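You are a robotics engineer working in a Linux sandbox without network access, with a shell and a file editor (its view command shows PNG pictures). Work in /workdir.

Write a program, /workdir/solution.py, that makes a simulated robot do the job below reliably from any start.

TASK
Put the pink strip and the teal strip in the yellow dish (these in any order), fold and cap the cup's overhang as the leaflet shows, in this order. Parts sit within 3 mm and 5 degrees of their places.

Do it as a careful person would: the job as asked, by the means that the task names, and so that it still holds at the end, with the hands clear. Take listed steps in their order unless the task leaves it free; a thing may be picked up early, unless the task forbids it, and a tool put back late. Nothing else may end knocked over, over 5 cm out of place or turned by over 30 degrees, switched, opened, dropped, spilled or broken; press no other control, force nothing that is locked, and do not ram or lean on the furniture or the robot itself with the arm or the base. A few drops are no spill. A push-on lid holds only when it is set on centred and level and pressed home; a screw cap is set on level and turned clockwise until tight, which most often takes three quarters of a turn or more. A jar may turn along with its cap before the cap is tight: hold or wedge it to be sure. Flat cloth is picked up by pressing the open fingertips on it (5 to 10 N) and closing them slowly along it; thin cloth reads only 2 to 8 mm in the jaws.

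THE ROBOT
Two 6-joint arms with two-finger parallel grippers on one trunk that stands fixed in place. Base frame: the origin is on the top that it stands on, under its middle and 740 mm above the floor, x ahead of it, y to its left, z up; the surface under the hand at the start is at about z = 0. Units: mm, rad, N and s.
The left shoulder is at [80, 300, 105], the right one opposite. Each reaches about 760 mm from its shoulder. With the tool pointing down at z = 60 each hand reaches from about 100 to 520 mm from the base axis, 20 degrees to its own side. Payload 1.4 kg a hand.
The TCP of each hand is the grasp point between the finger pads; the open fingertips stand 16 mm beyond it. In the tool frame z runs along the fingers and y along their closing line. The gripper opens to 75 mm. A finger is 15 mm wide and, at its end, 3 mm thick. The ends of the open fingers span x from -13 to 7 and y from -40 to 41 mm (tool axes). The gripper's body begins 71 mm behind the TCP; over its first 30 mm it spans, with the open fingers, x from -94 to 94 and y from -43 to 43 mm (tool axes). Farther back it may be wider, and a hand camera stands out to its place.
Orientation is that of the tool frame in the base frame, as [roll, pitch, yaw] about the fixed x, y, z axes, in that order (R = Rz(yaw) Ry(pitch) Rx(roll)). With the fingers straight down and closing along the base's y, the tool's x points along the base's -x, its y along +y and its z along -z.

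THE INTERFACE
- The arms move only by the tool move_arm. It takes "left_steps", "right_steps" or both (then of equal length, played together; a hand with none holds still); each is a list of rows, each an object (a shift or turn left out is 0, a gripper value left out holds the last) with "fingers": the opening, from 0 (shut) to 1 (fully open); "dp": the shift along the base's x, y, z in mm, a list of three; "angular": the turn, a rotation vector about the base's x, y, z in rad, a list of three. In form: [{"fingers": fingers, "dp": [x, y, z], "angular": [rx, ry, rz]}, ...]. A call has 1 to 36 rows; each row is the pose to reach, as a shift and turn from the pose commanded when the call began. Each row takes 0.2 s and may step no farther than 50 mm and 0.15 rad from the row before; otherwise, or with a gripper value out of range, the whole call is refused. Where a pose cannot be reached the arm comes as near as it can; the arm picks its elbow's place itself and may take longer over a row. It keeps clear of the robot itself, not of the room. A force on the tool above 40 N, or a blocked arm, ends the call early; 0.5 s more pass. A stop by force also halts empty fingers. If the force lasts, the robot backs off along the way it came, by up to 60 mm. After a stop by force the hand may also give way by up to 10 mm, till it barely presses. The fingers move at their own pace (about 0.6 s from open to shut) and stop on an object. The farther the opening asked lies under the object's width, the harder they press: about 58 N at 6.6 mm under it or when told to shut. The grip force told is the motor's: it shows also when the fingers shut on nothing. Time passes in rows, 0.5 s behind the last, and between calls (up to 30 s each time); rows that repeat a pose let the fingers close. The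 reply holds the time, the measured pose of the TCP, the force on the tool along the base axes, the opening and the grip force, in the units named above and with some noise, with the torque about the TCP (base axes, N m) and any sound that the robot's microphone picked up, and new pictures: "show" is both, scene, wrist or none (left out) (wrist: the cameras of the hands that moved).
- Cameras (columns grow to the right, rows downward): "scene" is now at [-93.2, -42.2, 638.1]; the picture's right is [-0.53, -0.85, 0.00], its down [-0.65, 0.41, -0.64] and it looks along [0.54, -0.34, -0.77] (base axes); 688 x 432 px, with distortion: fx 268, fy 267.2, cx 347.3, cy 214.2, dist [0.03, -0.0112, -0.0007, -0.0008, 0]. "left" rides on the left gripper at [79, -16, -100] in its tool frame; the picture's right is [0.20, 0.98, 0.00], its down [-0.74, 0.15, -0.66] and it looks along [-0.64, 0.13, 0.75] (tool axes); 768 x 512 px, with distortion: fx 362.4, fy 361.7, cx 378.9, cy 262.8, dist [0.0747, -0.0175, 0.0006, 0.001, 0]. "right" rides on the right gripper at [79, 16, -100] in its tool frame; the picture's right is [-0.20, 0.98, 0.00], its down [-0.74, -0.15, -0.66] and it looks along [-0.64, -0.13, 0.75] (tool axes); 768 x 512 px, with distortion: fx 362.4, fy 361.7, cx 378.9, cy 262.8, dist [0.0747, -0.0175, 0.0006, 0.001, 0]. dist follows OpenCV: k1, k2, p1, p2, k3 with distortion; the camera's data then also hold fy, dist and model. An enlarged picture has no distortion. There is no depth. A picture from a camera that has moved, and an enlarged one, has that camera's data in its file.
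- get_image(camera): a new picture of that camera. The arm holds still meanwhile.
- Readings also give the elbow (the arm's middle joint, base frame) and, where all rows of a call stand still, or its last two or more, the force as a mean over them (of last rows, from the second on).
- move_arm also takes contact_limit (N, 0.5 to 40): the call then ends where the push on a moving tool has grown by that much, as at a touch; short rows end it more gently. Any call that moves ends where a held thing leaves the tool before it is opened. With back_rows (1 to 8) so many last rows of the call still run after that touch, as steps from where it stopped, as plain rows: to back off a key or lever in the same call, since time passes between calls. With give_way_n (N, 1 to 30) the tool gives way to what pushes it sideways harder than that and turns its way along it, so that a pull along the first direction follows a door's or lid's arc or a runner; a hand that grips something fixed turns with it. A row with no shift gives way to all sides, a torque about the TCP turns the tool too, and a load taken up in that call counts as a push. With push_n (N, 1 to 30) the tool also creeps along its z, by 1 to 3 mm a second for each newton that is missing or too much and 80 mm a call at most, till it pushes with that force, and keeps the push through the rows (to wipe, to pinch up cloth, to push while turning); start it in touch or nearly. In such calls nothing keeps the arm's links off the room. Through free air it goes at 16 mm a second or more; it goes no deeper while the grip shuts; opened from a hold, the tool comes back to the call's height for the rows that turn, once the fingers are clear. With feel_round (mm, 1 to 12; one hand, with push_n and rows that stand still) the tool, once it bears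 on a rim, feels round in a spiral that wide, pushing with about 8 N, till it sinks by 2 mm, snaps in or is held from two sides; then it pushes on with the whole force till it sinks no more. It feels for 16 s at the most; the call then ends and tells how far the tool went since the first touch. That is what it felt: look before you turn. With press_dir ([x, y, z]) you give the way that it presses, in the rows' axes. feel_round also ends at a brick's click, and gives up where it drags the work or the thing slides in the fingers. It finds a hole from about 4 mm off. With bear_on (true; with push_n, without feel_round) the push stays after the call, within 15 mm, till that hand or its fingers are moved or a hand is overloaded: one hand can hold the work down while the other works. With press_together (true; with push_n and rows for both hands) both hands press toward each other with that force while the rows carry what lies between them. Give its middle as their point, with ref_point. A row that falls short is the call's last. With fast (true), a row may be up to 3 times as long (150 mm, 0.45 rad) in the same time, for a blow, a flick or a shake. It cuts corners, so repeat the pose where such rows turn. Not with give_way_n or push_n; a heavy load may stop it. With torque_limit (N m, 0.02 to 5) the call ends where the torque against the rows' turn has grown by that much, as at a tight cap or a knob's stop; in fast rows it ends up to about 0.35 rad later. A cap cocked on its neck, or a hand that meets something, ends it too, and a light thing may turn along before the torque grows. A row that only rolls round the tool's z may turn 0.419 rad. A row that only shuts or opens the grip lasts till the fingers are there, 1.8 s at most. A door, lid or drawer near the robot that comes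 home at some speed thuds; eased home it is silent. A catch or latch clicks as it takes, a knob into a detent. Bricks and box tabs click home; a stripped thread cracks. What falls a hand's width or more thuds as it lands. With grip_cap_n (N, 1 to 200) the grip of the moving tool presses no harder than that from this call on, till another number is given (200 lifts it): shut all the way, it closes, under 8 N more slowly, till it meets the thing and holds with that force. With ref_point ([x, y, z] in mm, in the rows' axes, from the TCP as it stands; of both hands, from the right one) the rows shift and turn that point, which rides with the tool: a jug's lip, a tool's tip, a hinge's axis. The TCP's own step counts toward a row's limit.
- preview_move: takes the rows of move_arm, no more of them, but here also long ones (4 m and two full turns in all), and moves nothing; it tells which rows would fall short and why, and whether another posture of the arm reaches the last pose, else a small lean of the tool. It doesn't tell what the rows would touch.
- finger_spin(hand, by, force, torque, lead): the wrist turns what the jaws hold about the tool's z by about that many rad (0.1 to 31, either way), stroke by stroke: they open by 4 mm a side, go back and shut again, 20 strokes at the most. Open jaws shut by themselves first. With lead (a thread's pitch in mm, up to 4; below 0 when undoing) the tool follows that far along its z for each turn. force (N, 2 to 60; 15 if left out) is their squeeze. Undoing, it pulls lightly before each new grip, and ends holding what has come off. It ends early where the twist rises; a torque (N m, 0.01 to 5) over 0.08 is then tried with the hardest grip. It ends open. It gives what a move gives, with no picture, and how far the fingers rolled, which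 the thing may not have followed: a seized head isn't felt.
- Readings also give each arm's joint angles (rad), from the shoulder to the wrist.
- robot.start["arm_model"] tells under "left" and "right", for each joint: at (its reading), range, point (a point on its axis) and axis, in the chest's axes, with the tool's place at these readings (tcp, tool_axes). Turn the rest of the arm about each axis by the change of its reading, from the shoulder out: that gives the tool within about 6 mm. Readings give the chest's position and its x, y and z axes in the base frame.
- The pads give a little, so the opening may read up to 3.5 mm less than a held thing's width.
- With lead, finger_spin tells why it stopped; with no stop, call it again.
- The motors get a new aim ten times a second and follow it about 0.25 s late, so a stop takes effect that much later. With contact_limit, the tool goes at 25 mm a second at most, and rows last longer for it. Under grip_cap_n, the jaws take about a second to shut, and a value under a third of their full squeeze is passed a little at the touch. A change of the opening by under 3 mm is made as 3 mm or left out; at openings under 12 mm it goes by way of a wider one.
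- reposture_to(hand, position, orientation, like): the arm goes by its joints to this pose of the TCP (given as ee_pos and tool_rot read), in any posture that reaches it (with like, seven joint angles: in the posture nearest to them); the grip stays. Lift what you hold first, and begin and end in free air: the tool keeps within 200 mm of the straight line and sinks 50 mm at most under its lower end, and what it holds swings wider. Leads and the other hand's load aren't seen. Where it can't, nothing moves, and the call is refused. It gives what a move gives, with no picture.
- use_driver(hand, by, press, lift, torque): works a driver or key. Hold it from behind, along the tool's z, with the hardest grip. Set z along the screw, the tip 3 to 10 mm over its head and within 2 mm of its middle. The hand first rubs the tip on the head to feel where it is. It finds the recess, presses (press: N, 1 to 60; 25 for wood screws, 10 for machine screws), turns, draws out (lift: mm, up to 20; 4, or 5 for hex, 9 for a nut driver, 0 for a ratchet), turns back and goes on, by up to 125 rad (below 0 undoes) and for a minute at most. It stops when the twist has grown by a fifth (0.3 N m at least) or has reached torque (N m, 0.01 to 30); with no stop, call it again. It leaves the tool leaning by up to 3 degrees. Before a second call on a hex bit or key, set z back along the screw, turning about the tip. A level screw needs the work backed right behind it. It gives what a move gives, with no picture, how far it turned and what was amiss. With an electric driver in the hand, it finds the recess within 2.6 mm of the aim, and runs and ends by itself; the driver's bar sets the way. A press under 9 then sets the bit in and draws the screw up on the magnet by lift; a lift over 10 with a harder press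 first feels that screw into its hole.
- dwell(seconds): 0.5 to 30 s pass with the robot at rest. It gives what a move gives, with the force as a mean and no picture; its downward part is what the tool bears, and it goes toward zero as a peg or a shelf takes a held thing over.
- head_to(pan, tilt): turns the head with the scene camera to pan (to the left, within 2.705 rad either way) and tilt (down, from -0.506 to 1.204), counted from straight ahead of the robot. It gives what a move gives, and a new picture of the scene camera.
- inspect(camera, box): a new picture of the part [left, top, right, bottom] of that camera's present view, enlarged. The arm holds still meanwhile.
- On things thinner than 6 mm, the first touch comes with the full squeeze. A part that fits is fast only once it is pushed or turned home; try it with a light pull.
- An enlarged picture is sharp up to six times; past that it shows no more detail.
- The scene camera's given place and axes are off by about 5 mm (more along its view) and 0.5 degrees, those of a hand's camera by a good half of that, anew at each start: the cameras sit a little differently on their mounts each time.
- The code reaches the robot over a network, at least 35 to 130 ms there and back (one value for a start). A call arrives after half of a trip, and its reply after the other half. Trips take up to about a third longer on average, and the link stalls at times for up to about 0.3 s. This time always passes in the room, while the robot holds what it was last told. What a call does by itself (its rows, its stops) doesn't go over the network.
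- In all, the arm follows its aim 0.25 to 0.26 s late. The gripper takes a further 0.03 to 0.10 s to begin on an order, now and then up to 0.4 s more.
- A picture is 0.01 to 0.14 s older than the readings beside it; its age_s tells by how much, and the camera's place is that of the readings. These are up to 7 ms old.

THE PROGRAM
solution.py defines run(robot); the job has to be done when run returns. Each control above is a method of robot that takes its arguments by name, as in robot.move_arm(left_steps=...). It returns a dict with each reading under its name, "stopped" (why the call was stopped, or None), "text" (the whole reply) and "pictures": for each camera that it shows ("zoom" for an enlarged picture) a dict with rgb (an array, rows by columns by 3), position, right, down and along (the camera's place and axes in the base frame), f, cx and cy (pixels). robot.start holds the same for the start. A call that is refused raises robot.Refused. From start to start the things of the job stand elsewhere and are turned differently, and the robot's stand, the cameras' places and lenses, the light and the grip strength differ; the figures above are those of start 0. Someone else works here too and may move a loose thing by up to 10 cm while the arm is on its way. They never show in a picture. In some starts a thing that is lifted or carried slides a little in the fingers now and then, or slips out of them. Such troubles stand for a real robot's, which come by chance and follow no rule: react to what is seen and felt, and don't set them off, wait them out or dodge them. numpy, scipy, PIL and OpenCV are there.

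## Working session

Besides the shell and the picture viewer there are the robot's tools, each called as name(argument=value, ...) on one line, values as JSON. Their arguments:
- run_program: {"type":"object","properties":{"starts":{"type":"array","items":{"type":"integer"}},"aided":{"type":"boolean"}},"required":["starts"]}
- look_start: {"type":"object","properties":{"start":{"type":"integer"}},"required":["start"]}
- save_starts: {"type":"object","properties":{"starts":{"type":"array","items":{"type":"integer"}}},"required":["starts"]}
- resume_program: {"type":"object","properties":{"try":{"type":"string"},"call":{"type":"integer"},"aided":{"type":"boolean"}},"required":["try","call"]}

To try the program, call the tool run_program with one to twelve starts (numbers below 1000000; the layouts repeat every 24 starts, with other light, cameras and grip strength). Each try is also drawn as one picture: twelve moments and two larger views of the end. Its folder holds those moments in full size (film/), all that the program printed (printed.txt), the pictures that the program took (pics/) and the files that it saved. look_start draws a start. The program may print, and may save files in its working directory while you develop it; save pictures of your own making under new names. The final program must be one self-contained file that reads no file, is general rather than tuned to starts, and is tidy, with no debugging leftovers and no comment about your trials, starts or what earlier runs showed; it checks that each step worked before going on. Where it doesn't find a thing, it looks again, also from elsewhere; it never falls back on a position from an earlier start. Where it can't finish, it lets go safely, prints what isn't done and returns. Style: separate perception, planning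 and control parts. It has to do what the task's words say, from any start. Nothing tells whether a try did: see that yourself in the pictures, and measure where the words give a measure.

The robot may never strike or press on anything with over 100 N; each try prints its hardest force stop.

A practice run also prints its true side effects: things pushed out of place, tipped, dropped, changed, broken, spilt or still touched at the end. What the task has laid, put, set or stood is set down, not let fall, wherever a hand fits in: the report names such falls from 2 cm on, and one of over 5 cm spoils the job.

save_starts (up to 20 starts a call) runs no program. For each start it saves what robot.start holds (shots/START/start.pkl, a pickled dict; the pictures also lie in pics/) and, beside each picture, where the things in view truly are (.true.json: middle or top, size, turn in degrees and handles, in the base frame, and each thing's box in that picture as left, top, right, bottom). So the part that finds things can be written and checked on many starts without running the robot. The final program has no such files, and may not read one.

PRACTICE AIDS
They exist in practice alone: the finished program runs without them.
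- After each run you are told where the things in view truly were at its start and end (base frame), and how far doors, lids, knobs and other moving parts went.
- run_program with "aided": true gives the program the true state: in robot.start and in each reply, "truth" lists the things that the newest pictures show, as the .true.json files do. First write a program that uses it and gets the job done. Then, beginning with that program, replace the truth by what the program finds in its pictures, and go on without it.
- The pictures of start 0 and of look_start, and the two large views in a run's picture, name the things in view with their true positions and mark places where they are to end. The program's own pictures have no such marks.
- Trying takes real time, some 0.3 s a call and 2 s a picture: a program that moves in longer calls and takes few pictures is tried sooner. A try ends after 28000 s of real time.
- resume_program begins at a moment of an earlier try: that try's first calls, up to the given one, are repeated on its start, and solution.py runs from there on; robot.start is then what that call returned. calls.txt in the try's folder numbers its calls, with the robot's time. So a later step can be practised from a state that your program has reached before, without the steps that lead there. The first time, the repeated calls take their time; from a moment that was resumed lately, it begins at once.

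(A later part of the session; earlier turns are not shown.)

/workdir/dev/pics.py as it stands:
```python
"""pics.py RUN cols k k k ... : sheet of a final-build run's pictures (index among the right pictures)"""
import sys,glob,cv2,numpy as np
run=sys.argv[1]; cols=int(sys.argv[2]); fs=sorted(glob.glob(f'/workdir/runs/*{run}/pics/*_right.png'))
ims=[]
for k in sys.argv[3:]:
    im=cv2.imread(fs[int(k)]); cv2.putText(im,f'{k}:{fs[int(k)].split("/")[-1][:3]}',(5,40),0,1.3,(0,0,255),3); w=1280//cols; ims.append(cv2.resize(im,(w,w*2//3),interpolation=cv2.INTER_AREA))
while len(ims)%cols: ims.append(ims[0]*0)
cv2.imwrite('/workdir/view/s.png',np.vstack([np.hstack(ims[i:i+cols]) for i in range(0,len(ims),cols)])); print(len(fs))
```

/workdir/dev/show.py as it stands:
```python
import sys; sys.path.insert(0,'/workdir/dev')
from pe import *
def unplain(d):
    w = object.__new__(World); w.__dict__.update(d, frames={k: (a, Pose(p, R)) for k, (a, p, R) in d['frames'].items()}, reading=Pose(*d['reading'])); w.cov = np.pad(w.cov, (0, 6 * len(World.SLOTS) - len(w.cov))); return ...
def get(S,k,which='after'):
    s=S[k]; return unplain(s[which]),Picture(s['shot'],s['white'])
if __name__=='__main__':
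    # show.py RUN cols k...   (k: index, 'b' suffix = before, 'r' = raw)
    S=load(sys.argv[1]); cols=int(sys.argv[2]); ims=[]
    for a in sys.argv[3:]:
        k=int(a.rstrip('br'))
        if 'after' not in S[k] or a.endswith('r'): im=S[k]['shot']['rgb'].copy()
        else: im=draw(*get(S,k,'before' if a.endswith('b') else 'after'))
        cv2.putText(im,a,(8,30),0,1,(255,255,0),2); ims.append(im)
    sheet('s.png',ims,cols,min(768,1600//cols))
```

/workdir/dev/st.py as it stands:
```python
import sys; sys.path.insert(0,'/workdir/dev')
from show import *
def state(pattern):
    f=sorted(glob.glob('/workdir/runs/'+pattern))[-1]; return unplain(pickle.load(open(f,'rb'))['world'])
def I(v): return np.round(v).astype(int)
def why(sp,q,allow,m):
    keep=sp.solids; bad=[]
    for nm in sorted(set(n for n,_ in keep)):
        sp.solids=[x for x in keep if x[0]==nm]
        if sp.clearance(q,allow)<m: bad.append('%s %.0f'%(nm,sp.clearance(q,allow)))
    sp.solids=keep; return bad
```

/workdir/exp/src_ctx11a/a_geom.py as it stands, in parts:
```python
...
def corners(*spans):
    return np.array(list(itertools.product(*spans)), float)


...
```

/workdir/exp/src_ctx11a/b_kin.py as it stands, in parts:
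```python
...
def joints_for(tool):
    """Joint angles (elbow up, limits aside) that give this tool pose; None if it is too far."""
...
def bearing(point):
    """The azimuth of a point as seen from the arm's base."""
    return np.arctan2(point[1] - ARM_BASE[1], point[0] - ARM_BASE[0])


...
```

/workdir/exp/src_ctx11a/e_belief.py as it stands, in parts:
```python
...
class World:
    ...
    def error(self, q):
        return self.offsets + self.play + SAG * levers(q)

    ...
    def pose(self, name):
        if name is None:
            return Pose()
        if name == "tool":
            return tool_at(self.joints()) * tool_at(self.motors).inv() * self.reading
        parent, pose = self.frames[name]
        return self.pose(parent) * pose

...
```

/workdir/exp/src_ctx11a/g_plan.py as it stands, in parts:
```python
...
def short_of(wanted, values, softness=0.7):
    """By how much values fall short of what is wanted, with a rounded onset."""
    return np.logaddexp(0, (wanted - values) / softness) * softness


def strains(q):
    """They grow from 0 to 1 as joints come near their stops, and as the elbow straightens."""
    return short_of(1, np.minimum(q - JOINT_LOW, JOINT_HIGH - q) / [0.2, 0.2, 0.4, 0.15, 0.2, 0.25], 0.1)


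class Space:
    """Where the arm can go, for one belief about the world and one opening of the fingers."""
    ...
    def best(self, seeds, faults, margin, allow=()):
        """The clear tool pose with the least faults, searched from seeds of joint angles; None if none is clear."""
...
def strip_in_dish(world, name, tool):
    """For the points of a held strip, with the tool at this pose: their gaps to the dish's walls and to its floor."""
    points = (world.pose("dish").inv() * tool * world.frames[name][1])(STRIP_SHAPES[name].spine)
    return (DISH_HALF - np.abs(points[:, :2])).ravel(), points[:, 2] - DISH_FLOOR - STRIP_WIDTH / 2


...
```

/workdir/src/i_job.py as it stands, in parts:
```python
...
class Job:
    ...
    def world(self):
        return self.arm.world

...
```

View /workdir/view/s.png

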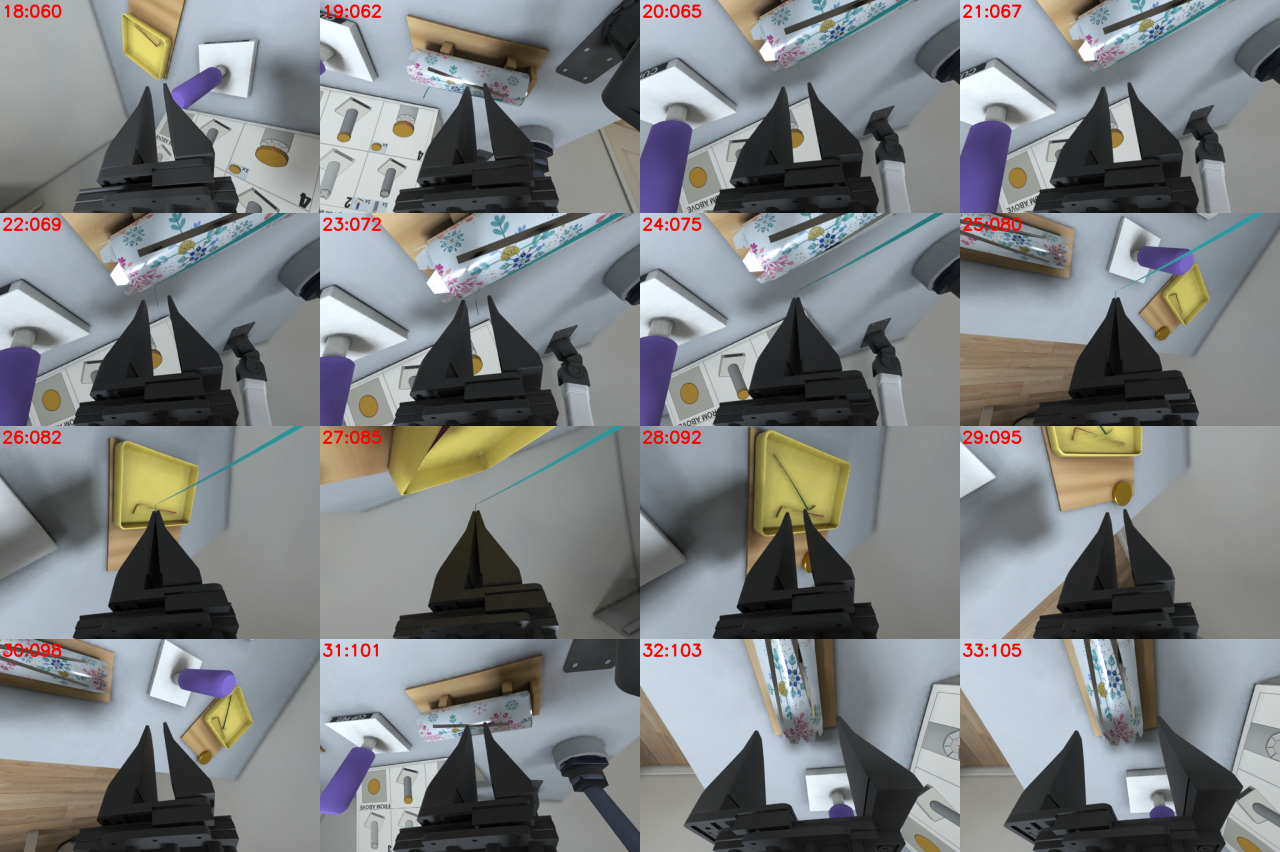

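```bash
cd /workdir && export PYTHONPATH=$PYTHONPATH:dev && cat > exp/t_height2.py <<'E'
from st import *
def place(space,name,wf,low,margin=4):
    def faults(tool):
        walls, floor = strip_in_dish(space.world, name, tool)
        return np.r_[wf * floor[2:].mean(), 4 * short_of(low, floor), 0.2 * short_of(30, walls), 2 * short_of(14, walls)]
    swing = bearing(space.world.pose("dish").p)
    seeds = corners([swing], [0.9], [0.9], (0.4, 0.9), (1.0, 1.6, 2.2), (-1.1, 0, 1.1))
    return space.best(seeds, faults, margin, {"board": 4})
for d in ('048_start23','046_start104','046_start107','048_start21','048_start4'):
    w=state(d+'/state_put_strip_teal*'); sp=Space(w,14); print(d)
    for wf,low in ((0.4,1),(1.0,1),(2,1),(1.0,-2)):
        t=place(sp,'teal',wf,low); walls,floor=strip_in_dish(w,'teal',t); q=joints_for(t)
        print('  ',wf,low,'mean %2.0f'%floor[2:].mean(),I(floor),'wall %2.0f'%walls.min(),why(sp,q,{'board':4},7),(strains(q-w.error(q))*10).round().astype(int),flush=True)
E
timeout 560 python exp/t_height2.py
```

```text
048_start23
   0.4 1 mean  9 [35 18 14 13 11  9  7  4  2] wall 22 ['board 5', 'dish 5'] [0 0 1 0 0 0]
   1.0 1 mean  8 [33 17 13 12 10  8  6  4  1] wall 18 ['board 4', 'dish 4'] [0 0 2 0 0 0]
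   2 1 mean  6 [33 16 12 11  9  7  5  2 -1] wall 15 ['board 7', 'dish 4'] [0 0 0 0 0 0]
   1.0 -2 mean  6 [33 16 12 11  9  6  4  1 -2] wall 17 ['board 6', 'dish 4'] [0 0 0 0 0 0]
046_start104
   0.4 1 mean 12 [41 24 20 18 15 12  9  5  2] wall 16 ['board 5', 'dish 5'] [0 0 2 0 0 0]
   1.0 1 mean  9 [37 21 17 15 12 10  7  4  1] wall 15 ['board 4', 'dish 4'] [0 0 3 0 0 0]Traceback (most recent call last):
  File "/workdir/exp/t_height2.py", line 12, in <module>
    t=place(sp,'teal',wf,low); walls,floor=strip_in_dish(w,'teal',t); q=joints_for(t)
                                           ~~~~~~~~~~~~~^^^^^^^^^^^^
  File "<string>", line 1179, in strip_in_dish
  File "<string>", line 66, in __mul__
AttributeError: 'NoneType' object has no attribute 'p'
```

run_program(starts=[533488,867386,260764,347228,844503,179626,61861,359088,652085,117573,835310,327560])

```text
start 533488: the program ran to its end; ended at 447 s after 199 calls; force stops 0; side effects: none; picture: runs/053_start533488/film.png
truly, at the start (base frame, mm): pink strip middle [232.0, -188.0, 84.0], turned -3.0 degrees; dish top [697.0, -123.0, 12.0], turned -9.0 degrees; teal strip middle [237.0, -156.0, 82.0], turned -169.0 degrees; purple cup peg middle [470.0, -139.0, 91.0], turned 24.0 degrees; slim cup middle [228.0, -175.0, 50.0], turned -86.0 degrees; gold foot cap middle [755.0, -263.0, 14.0], turned -9.0 degrees; fifth vinyl tab middle [317.0, -178.0, 73.0], turned to -4.0 degrees (shut 90.0, open 0.0); fourth vinyl tab middle [315.0, -159.0, 73.0], turned to -4.0 degrees (shut 90.0, open 0.0); leaflet middle [428.0, 138.0, 133.0], turned 10.0 degrees; wooden cup rest middle [234.0, -175.0, 23.0], turned 4.0 degrees; small pine board middle [690.0, -168.0, 4.0], turned -9.0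 degrees; yellow dish middle [697.0, -123.0, 23.0], turned -9.0 degrees
truly, at the end (base frame, mm): pink strip middle [705.0, -106.0, 15.0], turned -11.0 degrees; dish top [697.0, -123.0, 12.0], turned -9.0 degrees; teal strip middle [675.0, -118.0, 25.0], turned 129.0 degrees; purple cup peg middle [470.0, -139.0, 91.0], turned 24.0 degrees; slim cup middle [471.0, -138.0, 113.0], turned -72.0 degrees; gold foot cap middle [471.0, -138.0, 195.0], turned 12.0 degrees; leaflet middle [428.0, 138.0, 133.0], turned 10.0 degrees; wooden cup rest middle [234.0, -175.0, 23.0], turned 4.0 degrees
truly, parts that move: fifth vinyl tab turns from 90 (shut) to 0 (open) degrees: -4 at the start, -4 to 90 on the way, 90 at the end; fourth vinyl tab turns from 90 (shut) to 0 (open) degrees: -4 at the start, -4 to 90 on the way, 90 at the end; sixth vinyl tab turns from 90 (shut) to 0 (open) degrees: -4 at the start, -4 to 90 on the way, 89.8 at the end; third vinyl tab turns from 90 (shut) to 0 (open) degrees: -4 at the start, -4 to 90 on the way, 90 at the end; seventh vinyl tab turns from 90 (shut) to 0 (open) degrees: -4 at the start, -4 to 90 on the way, 90 at the end; second vinyl tab turns from 90 (shut) to 0 (open) degrees: -4 at the start, -4 to 90 on the way, 90 at the end; eighth vinyl tab turns from 90 (shut) to 0 (open) degrees: -4 at the start, -4 to 90 on the way, 90 at the end; first vinyl tab turns from 90 (shut) to 0 (open) degrees: -4 at the start, -4 to 90 on the way, 90 at the end

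start 867386: the program ran to its end; ended at 345 s after 152 calls; force stops 0; side effects: none; picture: runs/053_start867386/film.png
truly, at the start (base frame, mm): pink strip middle [249.0, -175.0, 84.0], turned -3.0 degrees; dish top [677.0, -150.0, 12.0], turned -6.0 degrees; teal strip middle [255.0, -143.0, 82.0], turned -170.0 degrees; purple cup peg middle [456.0, -167.0, 91.0], turned -72.0 degrees; slim cup middle [246.0, -162.0, 50.0], turned -86.0 degrees; gold foot cap middle [592.0, -289.0, 14.0], turned -179.0 degrees; leaflet middle [410.0, 157.0, 133.0], turned 15.0 degrees; wooden cup rest middle [251.0, -161.0, 23.0], turned 4.0 degrees; small pine board middle [672.0, -195.0, 4.0], turned -6.0 degrees; yellow dish middle [677.0, -150.0, 23.0], turned -6.0 degrees
truly, at the end (base frame, mm): pink strip middle [686.0, -129.0, 15.0], turned -6.0 degrees; dish top [677.0, -150.0, 12.0], turned -6.0 degrees; teal strip middle [660.0, -147.0, 25.0], turned 132.0 degrees; purple cup peg middle [456.0, -167.0, 91.0], turned -72.0 degrees; slim cup middle [457.0, -167.0, 113.0], turned -72.0 degrees; gold foot cap middle [458.0, -167.0, 196.0], turned -162.0 degrees; leaflet middle [410.0, 157.0, 133.0], turned 15.0 degrees; wooden cup rest middle [251.0, -161.0, 23.0], turned 4.0 degrees
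truly, parts that move: fifth vinyl tab turns from 90 (shut) to 0 (open) degrees: -4 at the start, -4 to 90 on the way, 90 at the end; fourth vinyl tab turns from 90 (shut) to 0 (open) degrees: -4 at the start, -4 to 90 on the way, 90 at the end; sixth vinyl tab turns from 90 (shut) to 0 (open) degrees: -4 at the start, -4 to 90 on the way, 90 at the end; third vinyl tab turns from 90 (shut) to 0 (open) degrees: -4 at the start, -4 to 90 on the way, 90 at the end; seventh vinyl tab turns from 90 (shut) to 0 (open) degrees: -4 at the start, -4 to 90 on the way, 90 at the end; second vinyl tab turns from 90 (shut) to 0 (open) degrees: -4 at the start, -4 to 90 on the way, 90 at the end; first vinyl tab turns from 90 (shut) to 0 (open) degrees: -4 at the start, -4 to 90 on the way, 90 at the end; eighth vinyl tab turns from 90 (shut) to 0 (open) degrees: -4 at the start, -4 to 90 on the way, 90 at the end

start 260764: the program ran to its end; ended at 452 s after 187 calls; force stops 0; side effects: none; picture: runs/053_start260764/film.png
truly, at the start (base frame, mm): pink strip middle [262.0, -187.0, 84.0], turned 0.0 degrees; dish top [748.0, -136.0, 12.0], turned 5.0 degrees; teal strip middle [266.0, -155.0, 82.0], turned -167.0 degrees; purple cup peg middle [507.0, -92.0, 91.0], turned 6.0 degrees; slim cup middle [258.0, -174.0, 50.0], turned -84.0 degrees; gold foot cap middle [734.0, -290.0, 14.0], turned -45.0 degrees; sixth vinyl tab middle [348.0, -188.0, 60.0], turned to -4.0 degrees (shut 90.0, open 0.0); fifth vinyl tab middle [346.0, -174.0, 73.0], turned to -4.0 degrees (shut 90.0, open 0.0); fourth vinyl tab middle [344.0, -155.0, 73.0], turned to -4.0 degrees (shut 90.0, open 0.0); eighth vinyl tab middle [346.0, -174.0, 27.0], turned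 to -4.0 degrees (shut 90.0, open 0.0); first vinyl tab middle [344.0, -155.0, 27.0], turned to -4.0 degrees (shut 90.0, open 0.0); second vinyl tab middle [343.0, -142.0, 41.0], turned to -4.0 degrees (shut 90.0, open 0.0); leaflet middle [447.0, 119.0, 133.0], turned -3.0 degrees; wooden cup rest middle [263.0, -174.0, 23.0], turned 6.0 degrees; small pine board middle [753.0, -182.0, 4.0], turned 5.0 degrees; yellow dish middle [748.0, -136.0, 23.0], turned 5.0 degrees
truly, at the end (base frame, mm): pink strip middle [730.0, -148.0, 15.0], turned -32.0 degrees; dish top [748.0, -136.0, 12.0], turned 5.0 degrees; teal strip middle [718.0, -142.0, 27.0], turned 52.0 degrees; purple cup peg middle [507.0, -92.0, 91.0], turned 6.0 degrees; slim cup middle [507.0, -92.0, 113.0], turned -70.0 degrees; gold foot cap middle [507.0, -92.0, 195.0], turned -21.0 degrees; leaflet middle [447.0, 119.0, 133.0], turned -3.0 degrees; wooden cup rest middle [263.0, -174.0, 23.0], turned 6.0 degrees
truly, parts that move: sixth vinyl tab turns from 90 (shut) to 0 (open) degrees: -4 at the start, -4 to 90 on the way, 90 at the end; fifth vinyl tab turns from 90 (shut) to 0 (open) degrees: -4 at the start, -4 to 90 on the way, 90 at the end; fourth vinyl tab turns from 90 (shut) to 0 (open) degrees: -4 at the start, -4 to 90 on the way, 90 at the end; eighth vinyl tab turns from 90 (shut) to 0 (open) degrees: -4 at the start, -4 to 90 on the way, 90 at the end; first vinyl tab turns from 90 (shut) to 0 (open) degrees: -4 at the start, -4 to 90 on the way, 90 at the end; second vinyl tab turns from 90 (shut) to 0 (open) degrees: -4 at the start, -4 to 90 on the way, 90 at the end; third vinyl tab turns from 90 (shut) to 0 (open) degrees: -4 at the start, -4 to 90 on the way, 90 at the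 end; seventh vinyl tab turns from 90 (shut) to 0 (open) degrees: -4 at the start, -4 to 90 on the way, 90 at the end

start 347228: the program ran to its end; ended at 426 s after 183 calls; force stops 0; side effects: none; picture: runs/053_start347228/film.png
truly, at the start (base frame, mm): pink strip middle [266.0, -182.0, 84.0], turned 15.0 degrees; dish top [788.0, -146.0, 12.0], turned -11.0 degrees; teal strip middle [262.0, -150.0, 82.0], turned -152.0 degrees; purple cup peg middle [523.0, -107.0, 91.0], turned 67.0 degrees; slim cup middle [259.0, -171.0, 50.0], turned -68.0 degrees; gold foot cap middle [816.0, -275.0, 14.0], turned 150.0 degrees; fifth vinyl tab middle [345.0, -147.0, 73.0], turned to -4.0 degrees (shut 90.0, open 0.0); fourth vinyl tab middle [337.0, -129.0, 73.0], turned to -4.0 degrees (shut 90.0, open 0.0); wooden cup rest middle [264.0, -169.0, 23.0], turned 22.0 degrees; leaflet middle [461.0, 144.0, 133.0], turned -10.0 degrees; small pine board middle [779.0, -191.0, 4.0], turned -11.0 degrees; yellow dish middle [788.0, -146.0, 23.0], turned -11.0 degrees
truly, at the end (base frame, mm): pink strip middle [768.0, -159.0, 15.0], turned -47.0 degrees; dish top [788.0, -146.0, 12.0], turned -11.0 degrees; teal strip middle [768.0, -158.0, 20.0], turned -43.0 degrees; purple cup peg middle [523.0, -107.0, 91.0], turned 67.0 degrees; slim cup middle [523.0, -108.0, 113.0], turned -68.0 degrees; gold foot cap middle [523.0, -108.0, 195.0], turned 179.0 degrees; leaflet middle [461.0, 144.0, 133.0], turned -10.0 degrees; wooden cup rest middle [264.0, -169.0, 23.0], turned 21.0 degrees
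truly, parts that move: fifth vinyl tab turns from 90 (shut) to 0 (open) degrees: -4 at the start, -4 to 90 on the way, 90 at the end; fourth vinyl tab turns from 90 (shut) to 0 (open) degrees: -4 at the start, -4 to 90 on the way, 90 at the end; sixth vinyl tab turns from 90 (shut) to 0 (open) degrees: -4 at the start, -4 to 90 on the way, 90 at the end; third vinyl tab turns from 90 (shut) to 0 (open) degrees: -4 at the start, -4 to 90 on the way, 90 at the end; seventh vinyl tab turns from 90 (shut) to 0 (open) degrees: -4 at the start, -4 to 90 on the way, 90 at the end; second vinyl tab turns from 90 (shut) to 0 (open) degrees: -4 at the start, -4 to 90 on the way, 90 at the end; first vinyl tab turns from 90 (shut) to 0 (open) degrees: -4 at the start, -4 to 90 on the way, 90 at the end; eighth vinyl tab turns from 90 (shut) to 0 (open) degrees: -4 at the start, -4 to 90 on the way, 90 at the end

start 844503: the program ran to its end; ended at 366 s after 153 calls; force stops 0; side effects: none; picture: runs/053_start844503/film.png
truly, at the start (base frame, mm): pink strip middle [250.0, -209.0, 84.0], turned -42.0 degrees; purple cup peg middle [481.0, -155.0, 91.0], turned -150.0 degrees; slim cup middle [256.0, -197.0, 50.0], turned -125.0 degrees; gold foot cap middle [633.0, -270.0, 13.0], turned 82.0 degrees; fifth vinyl tab middle [322.0, -256.0, 73.0], turned to -4.0 degrees (shut 90.0, open 0.0); sixth vinyl tab middle [314.0, -267.0, 60.0], turned to -4.0 degrees (shut 90.0, open 0.0); leaflet middle [428.0, 162.0, 133.0], turned 10.0 degrees; wooden cup rest middle [260.0, -200.0, 23.0], turned -35.0 degrees; small pine board middle [722.0, -160.0, 4.0], turned -10.0 degrees; yellow dish middle [730.0, -114.0, 23.0], turned -10.0 degrees
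truly, at the end (base frame, mm): pink strip middle [740.0, -124.0, 15.0], turned -50.0 degrees; dish top [730.0, -114.0, 12.0], turned -10.0 degrees; teal strip middle [704.0, -113.0, 23.0], turned 126.0 degrees; purple cup peg middle [481.0, -155.0, 91.0], turned -150.0 degrees; slim cup middle [481.0, -155.0, 113.0], turned -71.0 degrees; gold foot cap middle [481.0, -155.0, 195.0], turned 68.0 degrees; leaflet middle [428.0, 162.0, 133.0], turned 10.0 degrees; wooden cup rest middle [260.0, -200.0, 23.0], turned -35.0 degrees
truly, parts that move: fifth vinyl tab turns from 90 (shut) to 0 (open) degrees: -4 at the start, -4 to 90 on the way, 90 at the end; sixth vinyl tab turns from 90 (shut) to 0 (open) degrees: -4 at the start, -4 to 90 on the way, 90 at the end; fourth vinyl tab turns from 90 (shut) to 0 (open) degrees: -4 at the start, -4 to 90 on the way, 90 at the end; third vinyl tab turns from 90 (shut) to 0 (open) degrees: -4 at the start, -4 to 90 on the way, 90 at the end; seventh vinyl tab turns from 90 (shut) to 0 (open) degrees: -4 at the start, -4 to 90 on the way, 90 at the end; eighth vinyl tab turns from 90 (shut) to 0 (open) degrees: -4 at the start, -4 to 90 on the way, 90 at the end; second vinyl tab turns from 90 (shut) to 0 (open) degrees: -4 at the start, -4 to 90 on the way, 90 at the end; first vinyl tab turns from 90 (shut) to 0 (open) degrees: -4 at the start, -4 to 90 on the way, 90 at the end

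start 179626: the program ran to its end; ended at 341 s after 155 calls; force stops 0; side effects: none; picture: runs/053_start179626/film.png
truly, at the start (base frame, mm): pink strip middle [191.0, -161.0, 84.0], turned -15.0 degrees; dish top [655.0, -109.0, 12.0], turned 8.0 degrees; teal strip middle [203.0, -132.0, 82.0], turned 178.0 degrees; purple cup peg middle [428.0, -164.0, 91.0], turned -148.0 degrees; slim cup middle [190.0, -148.0, 50.0], turned -98.0 degrees; gold foot cap middle [616.0, -254.0, 14.0], turned 37.0 degrees; leaflet middle [391.0, 138.0, 133.0], turned 8.0 degrees; fifth vinyl tab middle [276.0, -170.0, 73.0], turned to -4.0 degrees (shut 90.0, open 0.0); fourth vinyl tab middle [279.0, -151.0, 73.0], turned to -4.0 degrees (shut 90.0, open 0.0); wooden cup rest middle [196.0, -149.0, 23.0], turned -8.0 degrees; small pine board middle [661.0, -155.0, 4.0], turned 8.0 degrees; yellow dish middle [655.0, -109.0, 23.0], turned 8.0 degrees
truly, at the end (base frame, mm): pink strip middle [660.0, -70.0, 15.0], turned -6.0 degrees; dish top [655.0, -109.0, 12.0], turned 8.0 degrees; teal strip middle [639.0, -113.0, 25.0], turned 43.0 degrees; purple cup peg middle [428.0, -164.0, 91.0], turned -148.0 degrees; slim cup middle [428.0, -164.0, 113.0], turned -69.0 degrees; gold foot cap middle [428.0, -164.0, 195.0], turned 54.0 degrees; leaflet middle [391.0, 138.0, 133.0], turned 8.0 degrees; wooden cup rest middle [196.0, -150.0, 23.0], turned -8.0 degrees
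truly, parts that move: fifth vinyl tab turns from 90 (shut) to 0 (open) degrees: -4 at the start, -4 to 90 on the way, 90 at the end; fourth vinyl tab turns from 90 (shut) to 0 (open) degrees: -4 at the start, -4 to 90 on the way, 89.9 at the end; sixth vinyl tab turns from 90 (shut) to 0 (open) degrees: -4 at the start, -4 to 90 on the way, 90 at the end; third vinyl tab turns from 90 (shut) to 0 (open) degrees: -4 at the start, -4 to 90 on the way, 90 at the end; seventh vinyl tab turns from 90 (shut) to 0 (open) degrees: -4 at the start, -4 to 90 on the way, 90 at the end; eighth vinyl tab turns from 90 (shut) to 0 (open) degrees: -4 at the start, -4 to 90 on the way, 90 at the end; second vinyl tab turns from 90 (shut) to 0 (open) degrees: -4 at the start, -4 to 90 on the way, 90 at the end; first vinyl tab turns from 90 (shut) to 0 (open) degrees: -4 at the start, -4 to 90 on the way, 90 at the end

start 61861: the program ran to its end; ended at 423 s after 184 calls; force stops 0; side effects: none; picture: runs/053_start61861/film.png
truly, at the start (base frame, mm): pink strip middle [249.0, -161.0, 84.0], turned -13.0 degrees; dish top [722.0, -145.0, 12.0], turned -4.0 degrees; teal strip middle [260.0, -131.0, 82.0], turned -180.0 degrees; purple cup peg middle [488.0, -66.0, 91.0], turned 22.0 degrees; slim cup middle [248.0, -148.0, 50.0], turned -96.0 degrees; gold foot cap middle [764.0, -277.0, 14.0], turned 22.0 degrees; sixth vinyl tab middle [333.0, -180.0, 60.0], turned to -4.0 degrees (shut 90.0, open 0.0); fifth vinyl tab middle [334.0, -167.0, 73.0], turned to -4.0 degrees (shut 90.0, open 0.0); fourth vinyl tab middle [336.0, -147.0, 73.0], turned to -4.0 degrees (shut 90.0, open 0.0); wooden cup rest middle [253.0, -148.0, 23.0], turned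 -6.0 degrees; leaflet middle [585.0, 150.0, 133.0], turned -4.0 degrees; small pine board middle [719.0, -191.0, 4.0], turned -4.0 degrees; yellow dish middle [722.0, -145.0, 23.0], turned -4.0 degrees
truly, at the end (base frame, mm): teal strip middle [695.0, -138.0, 26.0], turned 129.0 degrees; purple cup peg middle [488.0, -66.0, 91.0], turned 22.0 degrees; slim cup middle [489.0, -66.0, 113.0], turned -62.0 degrees; gold foot cap middle [489.0, -66.0, 196.0], turned 50.0 degrees; leaflet middle [585.0, 150.0, 133.0], turned -4.0 degrees; wooden cup rest middle [253.0, -148.0, 23.0], turned -6.0 degrees
truly, parts that move: sixth vinyl tab turns from 90 (shut) to 0 (open) degrees: -4 at the start, -4 to 90 on the way, 90 at the end; fifth vinyl tab turns from 90 (shut) to 0 (open) degrees: -4 at the start, -4 to 90 on the way, 90 at the end; fourth vinyl tab turns from 90 (shut) to 0 (open) degrees: -4 at the start, -4 to 90 on the way, 90 at the end; third vinyl tab turns from 90 (shut) to 0 (open) degrees: -4 at the start, -4 to 90 on the way, 90 at the end; seventh vinyl tab turns from 90 (shut) to 0 (open) degrees: -4 at the start, -4 to 90 on the way, 90 at the end; second vinyl tab turns from 90 (shut) to 0 (open) degrees: -4 at the start, -4 to 90 on the way, 90 at the end; eighth vinyl tab turns from 90 (shut) to 0 (open) degrees: -4 at the start, -4 to 90 on the way, 90 at the end; first vinyl tab turns from 90 (shut) to 0 (open) degrees: -4 at the start, -4 to 90 on the way, 90 at the end

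start 359088: the program ran to its end; ended at 352 s after 153 calls; force stops 0; side effects: none; picture: runs/053_start359088/film.png
truly, at the start (base frame, mm): pink strip middle [234.0, -199.0, 84.0], turned -21.0 degrees; dish top [731.0, -146.0, 12.0], turned -2.0 degrees; teal strip middle [250.0, -170.0, 82.0], turned 173.0 degrees; purple cup peg middle [489.0, -107.0, 91.0], turned 68.0 degrees; slim cup middle [235.0, -185.0, 50.0], turned -104.0 degrees; gold foot cap middle [670.0, -292.0, 14.0], turned 56.0 degrees; fifth vinyl tab middle [318.0, -216.0, 73.0], turned to -4.0 degrees (shut 90.0, open 0.0); fourth vinyl tab middle [323.0, -198.0, 73.0], turned to -4.0 degrees (shut 90.0, open 0.0); leaflet middle [484.0, 127.0, 133.0], turned 11.0 degrees; wooden cup rest middle [240.0, -187.0, 23.0], turned -14.0 degrees; small pine board middle [729.0, -192.0, 4.0], turned -2.0 degrees; yellow dish middle [731.0, -146.0, 23.0], turned -2.0 degrees
truly, at the end (base frame, mm): pink strip middle [726.0, -150.0, 15.0], turned -43.0 degrees; dish top [731.0, -146.0, 12.0], turned -2.0 degrees; teal strip middle [706.0, -142.0, 25.0], turned 129.0 degrees; purple cup peg middle [489.0, -107.0, 91.0], turned 68.0 degrees; slim cup middle [490.0, -106.0, 113.0], turned -68.0 degrees; gold foot cap middle [490.0, -106.0, 196.0], turned 80.0 degrees; leaflet middle [484.0, 127.0, 133.0], turned 11.0 degrees; wooden cup rest middle [240.0, -187.0, 23.0], turned -14.0 degrees
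truly, parts that move: fifth vinyl tab turns from 90 (shut) to 0 (open) degrees: -4 at the start, -4 to 90 on the way, 90 at the end; fourth vinyl tab turns from 90 (shut) to 0 (open) degrees: -4 at the start, -4 to 90 on the way, 90 at the end; third vinyl tab turns from 90 (shut) to 0 (open) degrees: -4 at the start, -4 to 90 on the way, 90 at the end; sixth vinyl tab turns from 90 (shut) to 0 (open) degrees: -4 at the start, -4 to 90 on the way, 90 at the end; seventh vinyl tab turns from 90 (shut) to 0 (open) degrees: -4 at the start, -4 to 90 on the way, 90 at the end; eighth vinyl tab turns from 90 (shut) to 0 (open) degrees: -4 at the start, -4 to 90 on the way, 90 at the end; second vinyl tab turns from 90 (shut) to 0 (open) degrees: -4 at the start, -4 to 90 on the way, 90 at the end; first vinyl tab turns from 90 (shut) to 0 (open) degrees: -4 at the start, -4 to 90 on the way, 90 at the end

start 652085: the program ran to its end; ended at 320 s after 141 calls; force stops 0; side effects: none; picture: runs/053_start652085/film.png
truly, at the start (base frame, mm): pink strip middle [298.0, -219.0, 84.0], turned -16.0 degrees; dish top [741.0, -153.0, 12.0], turned -26.0 degrees; teal strip middle [311.0, -190.0, 82.0], turned 178.0 degrees; purple cup peg middle [492.0, -62.0, 91.0], turned -92.0 degrees; slim cup middle [298.0, -206.0, 50.0], turned -99.0 degrees; gold foot cap middle [615.0, -261.0, 14.0], turned 116.0 degrees; fifth vinyl tab middle [383.0, -229.0, 73.0], turned to -4.0 degrees (shut 90.0, open 0.0); sixth vinyl tab middle [381.0, -243.0, 60.0], turned to -4.0 degrees (shut 90.0, open 0.0); fourth vinyl tab middle [386.0, -210.0, 73.0], turned to -4.0 degrees (shut 90.0, open 0.0); seventh vinyl tab middle [381.0, -243.0, 41.0],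 turned to -4.0 degrees (shut 90.0, open 0.0); third vinyl tab middle [388.0, -197.0, 60.0], turned to -4.0 degrees (shut 90.0, open 0.0); wooden cup rest middle [303.0, -207.0, 23.0], turned -9.0 degrees; leaflet middle [442.0, 121.0, 133.0], turned 0.0 degrees; small pine board middle [721.0, -195.0, 4.0], turned -26.0 degrees; yellow dish middle [741.0, -153.0, 23.0], turned -26.0 degrees
truly, at the end (base frame, mm): dish top [741.0, -153.0, 12.0], turned -26.0 degrees; teal strip middle [726.0, -143.0, 26.0], turned 112.0 degrees; purple cup peg middle [492.0, -62.0, 91.0], turned -92.0 degrees; slim cup middle [491.0, -62.0, 113.0], turned -57.0 degrees; gold foot cap middle [615.0, -261.0, 14.0], turned 116.0 degrees; fifth vinyl tab middle [480.0, -78.0, 196.0], turned to 90.0 degrees (shut 90.0, open 0.0); fourth vinyl tab middle [471.0, -66.0, 196.0], turned to 90.0 degrees (shut 90.0, open 0.0); sixth vinyl tab middle [495.0, -82.0, 196.0], turned to 90.0 degrees (shut 90.0, open 0.0); third vinyl tab middle [474.0, -50.0, 196.0], turned to 90.0 degrees (shut 90.0, open 0.0); seventh vinyl tab middle [508.0, -73.0, 196.0], turned to 90.0 degrees (shut 90.0, open 0.0); second vinyl tab middle [487.0, -42.0, 196.0], turned to 90.0 degrees (shut 90.0, open 0.0); eighth vinyl tab middle [512.0, -58.0, 198.0], turned to 55.0 degrees (shut 90.0, open 0.0); first vinyl tab middle [502.0, -45.0, 196.0], turned to 90.0 degrees (shut 90.0, open 0.0); leaflet middle [442.0, 121.0, 133.0], turned 0.0 degrees; wooden cup rest middle [303.0, -206.0, 23.0], turned -9.0 degrees
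truly, parts that move: fifth vinyl tab turns from 90 (shut) to 0 (open) degrees: -4 at the start, -4 to 90 on the way, 90 at the end; sixth vinyl tab turns from 90 (shut) to 0 (open) degrees: -4 at the start, -4 to 90 on the way, 90 at the end; fourth vinyl tab turns from 90 (shut) to 0 (open) degrees: -4 at the start, -4 to 90 on the way, 90 at the end; seventh vinyl tab turns from 90 (shut) to 0 (open) degrees: -4 at the start, -4 to 90 on the way, 90 at the end; third vinyl tab turns from 90 (shut) to 0 (open) degrees: -4 at the start, -4 to 90 on the way, 90 at the end; second vinyl tab turns from 90 (shut) to 0 (open) degrees: -4 at the start, -4 to 90 on the way, 90 at the end; eighth vinyl tab turns from 90 (shut) to 0 (open) degrees: -4 at the start, -4 to 61.8 on the way, 55 at the end; first vinyl tab turns from 90 (shut) to 0 (open) degrees: -4 at the start, -4 to 90 on the way, 90 at the end
Stopped: not all tabs are folded. Not done: folding the tabs; the cap onto the cup.

start 117573: the program ran to its end; ended at 370 s after 159 calls; force stops 0; side effects: none; picture: runs/053_start117573/film.png
truly, at the start (base frame, mm): pink strip middle [258.0, -209.0, 84.0], turned -44.0 degrees; dish top [788.0, -142.0, 12.0], turned -28.0 degrees; purple cup peg middle [518.0, -70.0, 91.0], turned -21.0 degrees; slim cup middle [264.0, -197.0, 50.0], turned -127.0 degrees; gold foot cap middle [684.0, -246.0, 14.0], turned 158.0 degrees; fourth vinyl tab middle [340.0, -242.0, 73.0], turned to -4.0 degrees (shut 90.0, open 0.0); fifth vinyl tab middle [328.0, -257.0, 73.0], turned to -4.0 degrees (shut 90.0, open 0.0); third vinyl tab middle [348.0, -231.0, 60.0], turned to -4.0 degrees (shut 90.0, open 0.0); second vinyl tab middle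 [348.0, -231.0, 41.0], turned to -4.0 degrees (shut 90.0, open 0.0); leaflet middle [480.0, 143.0, 133.0], turned 5.0 degrees; wooden cup rest middle [268.0, -200.0, 23.0], turned -37.0 degrees; small pine board middle [766.0, -183.0, 4.0], turned -28.0 degrees; yellow dish middle [788.0, -142.0, 23.0], turned -28.0 degrees
truly, at the end (base frame, mm): pink strip middle [762.0, -174.0, 15.0], turned -32.0 degrees; dish top [788.0, -142.0, 12.0], turned -28.0 degrees; teal strip middle [761.0, -125.0, 26.0], turned 103.0 degrees; purple cup peg middle [518.0, -70.0, 91.0], turned -21.0 degrees; slim cup middle [518.0, -70.0, 113.0], turned -63.0 degrees; gold foot cap middle [518.0, -70.0, 195.0], turned 176.0 degrees; leaflet middle [480.0, 143.0, 133.0], turned 5.0 degrees; wooden cup rest middle [268.0, -200.0, 23.0], turned -37.0 degrees
truly, parts that move: fourth vinyl tab turns from 90 (shut) to 0 (open) degrees: -4 at the start, -4 to 90 on the way, 90 at the end; fifth vinyl tab turns from 90 (shut) to 0 (open) degrees: -4 at the start, -4 to 90 on the way, 90 at the end; third vinyl tab turns from 90 (shut) to 0 (open) degrees: -4 at the start, -4 to 90 on the way, 90 at the end; second vinyl tab turns from 90 (shut) to 0 (open) degrees: -4 at the start, -4 to 90 on the way, 90 at the end; sixth vinyl tab turns from 90 (shut) to 0 (open) degrees: -4 at the start, -4 to 90 on the way, 90 at the end; seventh vinyl tab turns from 90 (shut) to 0 (open) degrees: -4 at the start, -4 to 90 on the way, 90 at the end; eighth vinyl tab turns from 90 (shut) to 0 (open) degrees: -4 at the start, -4 to 90 on the way, 90 at the end; first vinyl tab turns from 90 (shut) to 0 (open) degrees: -4 at the start, -4 to 90 on the way, 90 at the end

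start 835310: the program ran to its end; ended at 365 s after 154 calls; force stops 0; side effects: none; picture: runs/053_start835310/film.png
truly, at the start (base frame, mm): pink strip middle [206.0, -190.0, 84.0], turned -19.0 degrees; dish top [750.0, -134.0, 12.0], turned -22.0 degrees; teal strip middle [220.0, -162.0, 82.0], turned 175.0 degrees; purple cup peg middle [470.0, -142.0, 91.0], turned -60.0 degrees; slim cup middle [206.0, -177.0, 50.0], turned -102.0 degrees; gold foot cap middle [650.0, -227.0, 14.0], turned -7.0 degrees; fifth vinyl tab middle [290.0, -205.0, 73.0], turned to -4.0 degrees (shut 90.0, open 0.0); fourth vinyl tab middle [294.0, -186.0, 73.0], turned to -4.0 degrees (shut 90.0, open 0.0); leaflet middle [508.0, 162.0, 133.0], turned 8.0 degrees; wooden cup rest middle [211.0, -178.0, 23.0], turned -12.0 degrees; small pine board middle [733.0, -176.0, 4.0], turned -22.0 degrees; yellow dish middle [750.0, -134.0, 23.0], turned -22.0 degrees
truly, at the end (base frame, mm): dish top [750.0, -134.0, 12.0], turned -22.0 degrees; teal strip middle [727.0, -125.0, 26.0], turned 113.0 degrees; purple cup peg middle [444.0, -69.0, 91.0], turned -57.0 degrees; slim cup middle [444.0, -69.0, 113.0], turned -57.0 degrees; gold foot cap middle [444.0, -69.0, 195.0], turned 17.0 degrees; leaflet middle [508.0, 162.0, 133.0], turned 8.0 degrees; wooden cup rest middle [211.0, -179.0, 23.0], turned -12.0 degrees
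truly, parts that move: fifth vinyl tab turns from 90 (shut) to 0 (open) degrees: -4 at the start, -4 to 90 on the way, 90 at the end; fourth vinyl tab turns from 90 (shut) to 0 (open) degrees: -4 at the start, -4 to 90 on the way, 90 at the end; third vinyl tab turns from 90 (shut) to 0 (open) degrees: -4 at the start, -4 to 90 on the way, 90 at the end; sixth vinyl tab turns from 90 (shut) to 0 (open) degrees: -4 at the start, -4 to 90 on the way, 90 at the end; seventh vinyl tab turns from 90 (shut) to 0 (open) degrees: -4 at the start, -4 to 90 on the way, 90 at the end; eighth vinyl tab turns from 90 (shut) to 0 (open) degrees: -4 at the start, -4 to 90 on the way, 90 at the end; second vinyl tab turns from 90 (shut) to 0 (open) degrees: -4 at the start, -4 to 90 on the way, 90 at the end; first vinyl tab turns from 90 (shut) to 0 (open) degrees: -4 at the start, -4 to 90 on the way, 90 at the end

start 327560: the program ran to its end; ended at 274 s after 122 calls; force stops 0; side effects: af cup is still touched; picture: runs/053_start327560/film.png
truly, at the start (base frame, mm): pink strip middle [291.0, -223.0, 84.0], turned 8.0 degrees; dish top [773.0, -134.0, 12.0], turned -2.0 degrees; purple cup peg middle [526.0, -152.0, 91.0], turned -42.0 degrees; slim cup middle [285.0, -211.0, 50.0], turned -75.0 degrees; gold foot cap middle [804.0, -261.0, 14.0], turned -18.0 degrees; sixth vinyl tab middle [376.0, -211.0, 60.0], turned to -4.0 degrees (shut 90.0, open 0.0); fifth vinyl tab middle [372.0, -198.0, 73.0], turned to -4.0 degrees (shut 90.0, open 0.0); seventh vinyl tab middle [376.0, -211.0, 41.0], turned to -4.0 degrees (shut 90.0, open 0.0); fourth vinyl tab middle [367.0, -179.0, 73.0], turned to -4.0 degrees (shut 90.0, open 0.0);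 third vinyl tab middle [364.0, -166.0, 60.0], turned to -4.0 degrees (shut 90.0, open 0.0); leaflet middle [437.0, 141.0, 133.0], turned -3.0 degrees; wooden cup rest middle [290.0, -209.0, 23.0], turned 15.0 degrees; small pine board middle [771.0, -180.0, 4.0], turned -2.0 degrees; yellow dish middle [773.0, -134.0, 23.0], turned -2.0 degrees
truly, at the end (base frame, mm): pink strip middle [742.0, -124.0, 23.0], turned 43.0 degrees; dish top [773.0, -134.0, 12.0], turned -2.0 degrees; teal strip middle [749.0, -137.0, 15.0], turned -50.0 degrees; purple cup peg middle [526.0, -152.0, 91.0], turned -42.0 degrees; slim cup middle [714.0, -371.0, 266.0], turned 22.0 degrees; gold foot cap middle [804.0, -261.0, 14.0], turned -18.0 degrees; fifth vinyl tab middle [678.0, -288.0, 279.0], turned to -4.0 degrees (shut 90.0, open 0.0); fourth vinyl tab middle [669.0, -292.0, 262.0], turned to -4.0 degrees (shut 90.0, open 0.0); sixth vinyl tab middle [696.0, -283.0, 283.0], turned to -4.0 degrees (shut 90.0, open 0.0); third vinyl tab middle [674.0, -292.0, 244.0], turned to -4.0 degrees (shut 90.0, open 0.0); leaflet middle [437.0, 141.0, 133.0], turned -3.0 degrees; small pine board middle [771.0, -180.0, 4.0], turned -2.0 degrees; yellow dish middle [773.0, -134.0, 23.0], turned -2.0 degrees
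truly, parts that move: sixth vinyl tab turns from 90 (shut) to 0 (open) degrees: -4 at the start, -4 to -4 on the way, -4 at the end; fifth vinyl tab turns from 90 (shut) to 0 (open) degrees: -4 at the start, -4 to -4 on the way, -4 at the end; seventh vinyl tab turns from 90 (shut) to 0 (open) degrees: -4 at the start, -4 to -4 on the way, -4 at the end; fourth vinyl tab turns from 90 (shut) to 0 (open) degrees: -4 at the start, -4 to -4 on the way, -4 at the end; third vinyl tab turns from 90 (shut) to 0 (open) degrees: -4 at the start, -4 to -4 on the way, -4 at the end; second vinyl tab turns from 90 (shut) to 0 (open) degrees: -4 at the start, -4 to -4 on the way, -4 at the end; first vinyl tab turns from 90 (shut) to 0 (open) degrees: -4 at the start, -4 to -4 on the way, -4 at the end; eighth vinyl tab turns from 90 (shut) to 0 (open) degrees: -4 at the start, -4 to -4 on the way, -4 at the end
Stopped: the peg is nowhere to be seen. Not done: the cup onto the peg; folding the tabs; the cap onto the cup.
```

```bash
cd /workdir && md5sum solution.py && python dev/pics.py 053_start327560 5 $(seq 31 50) 2>&1 | tail -1; ls runs/053_start327560/pics/*_right.png | wc -l; tail -32 runs/053_start327560/calls.txt | tr '\n' ';'
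```

```text
eb6c05d40ddc63a0c7de1342c5d27998  solution.py
51
51
91 203.8 s move_arm;92 203.9 s get_image;93 207.6 s move_arm;94 207.7 s get_image;95 211.0 s move_arm;96 211.1 s get_image;97 216.2 s move_arm;98 216.3 s get_image;99 220.9 s move_arm;100 221.0 s get_image;101 225.9 s move_arm;102 226.1 s get_image;103 231.0 s move_arm;104 231.1 s get_image;105 236.7 s move_arm;106 236.8 s get_image;107 240.8 s move_arm;108 240.9 s get_image;109 245.9 s move_arm;110 246.0 s get_image;111 249.8 s move_arm;112 249.9 s get_image;113 254.5 s move_arm;114 254.6 s get_image;115 258.3 s move_arm;116 258.4 s get_image;117 264.4 s move_arm;118 264.5 s get_image;119 268.8 s move_arm;120 268.9 s get_image;121 273.8 s move_arm;122 273.9 s get_image;
```

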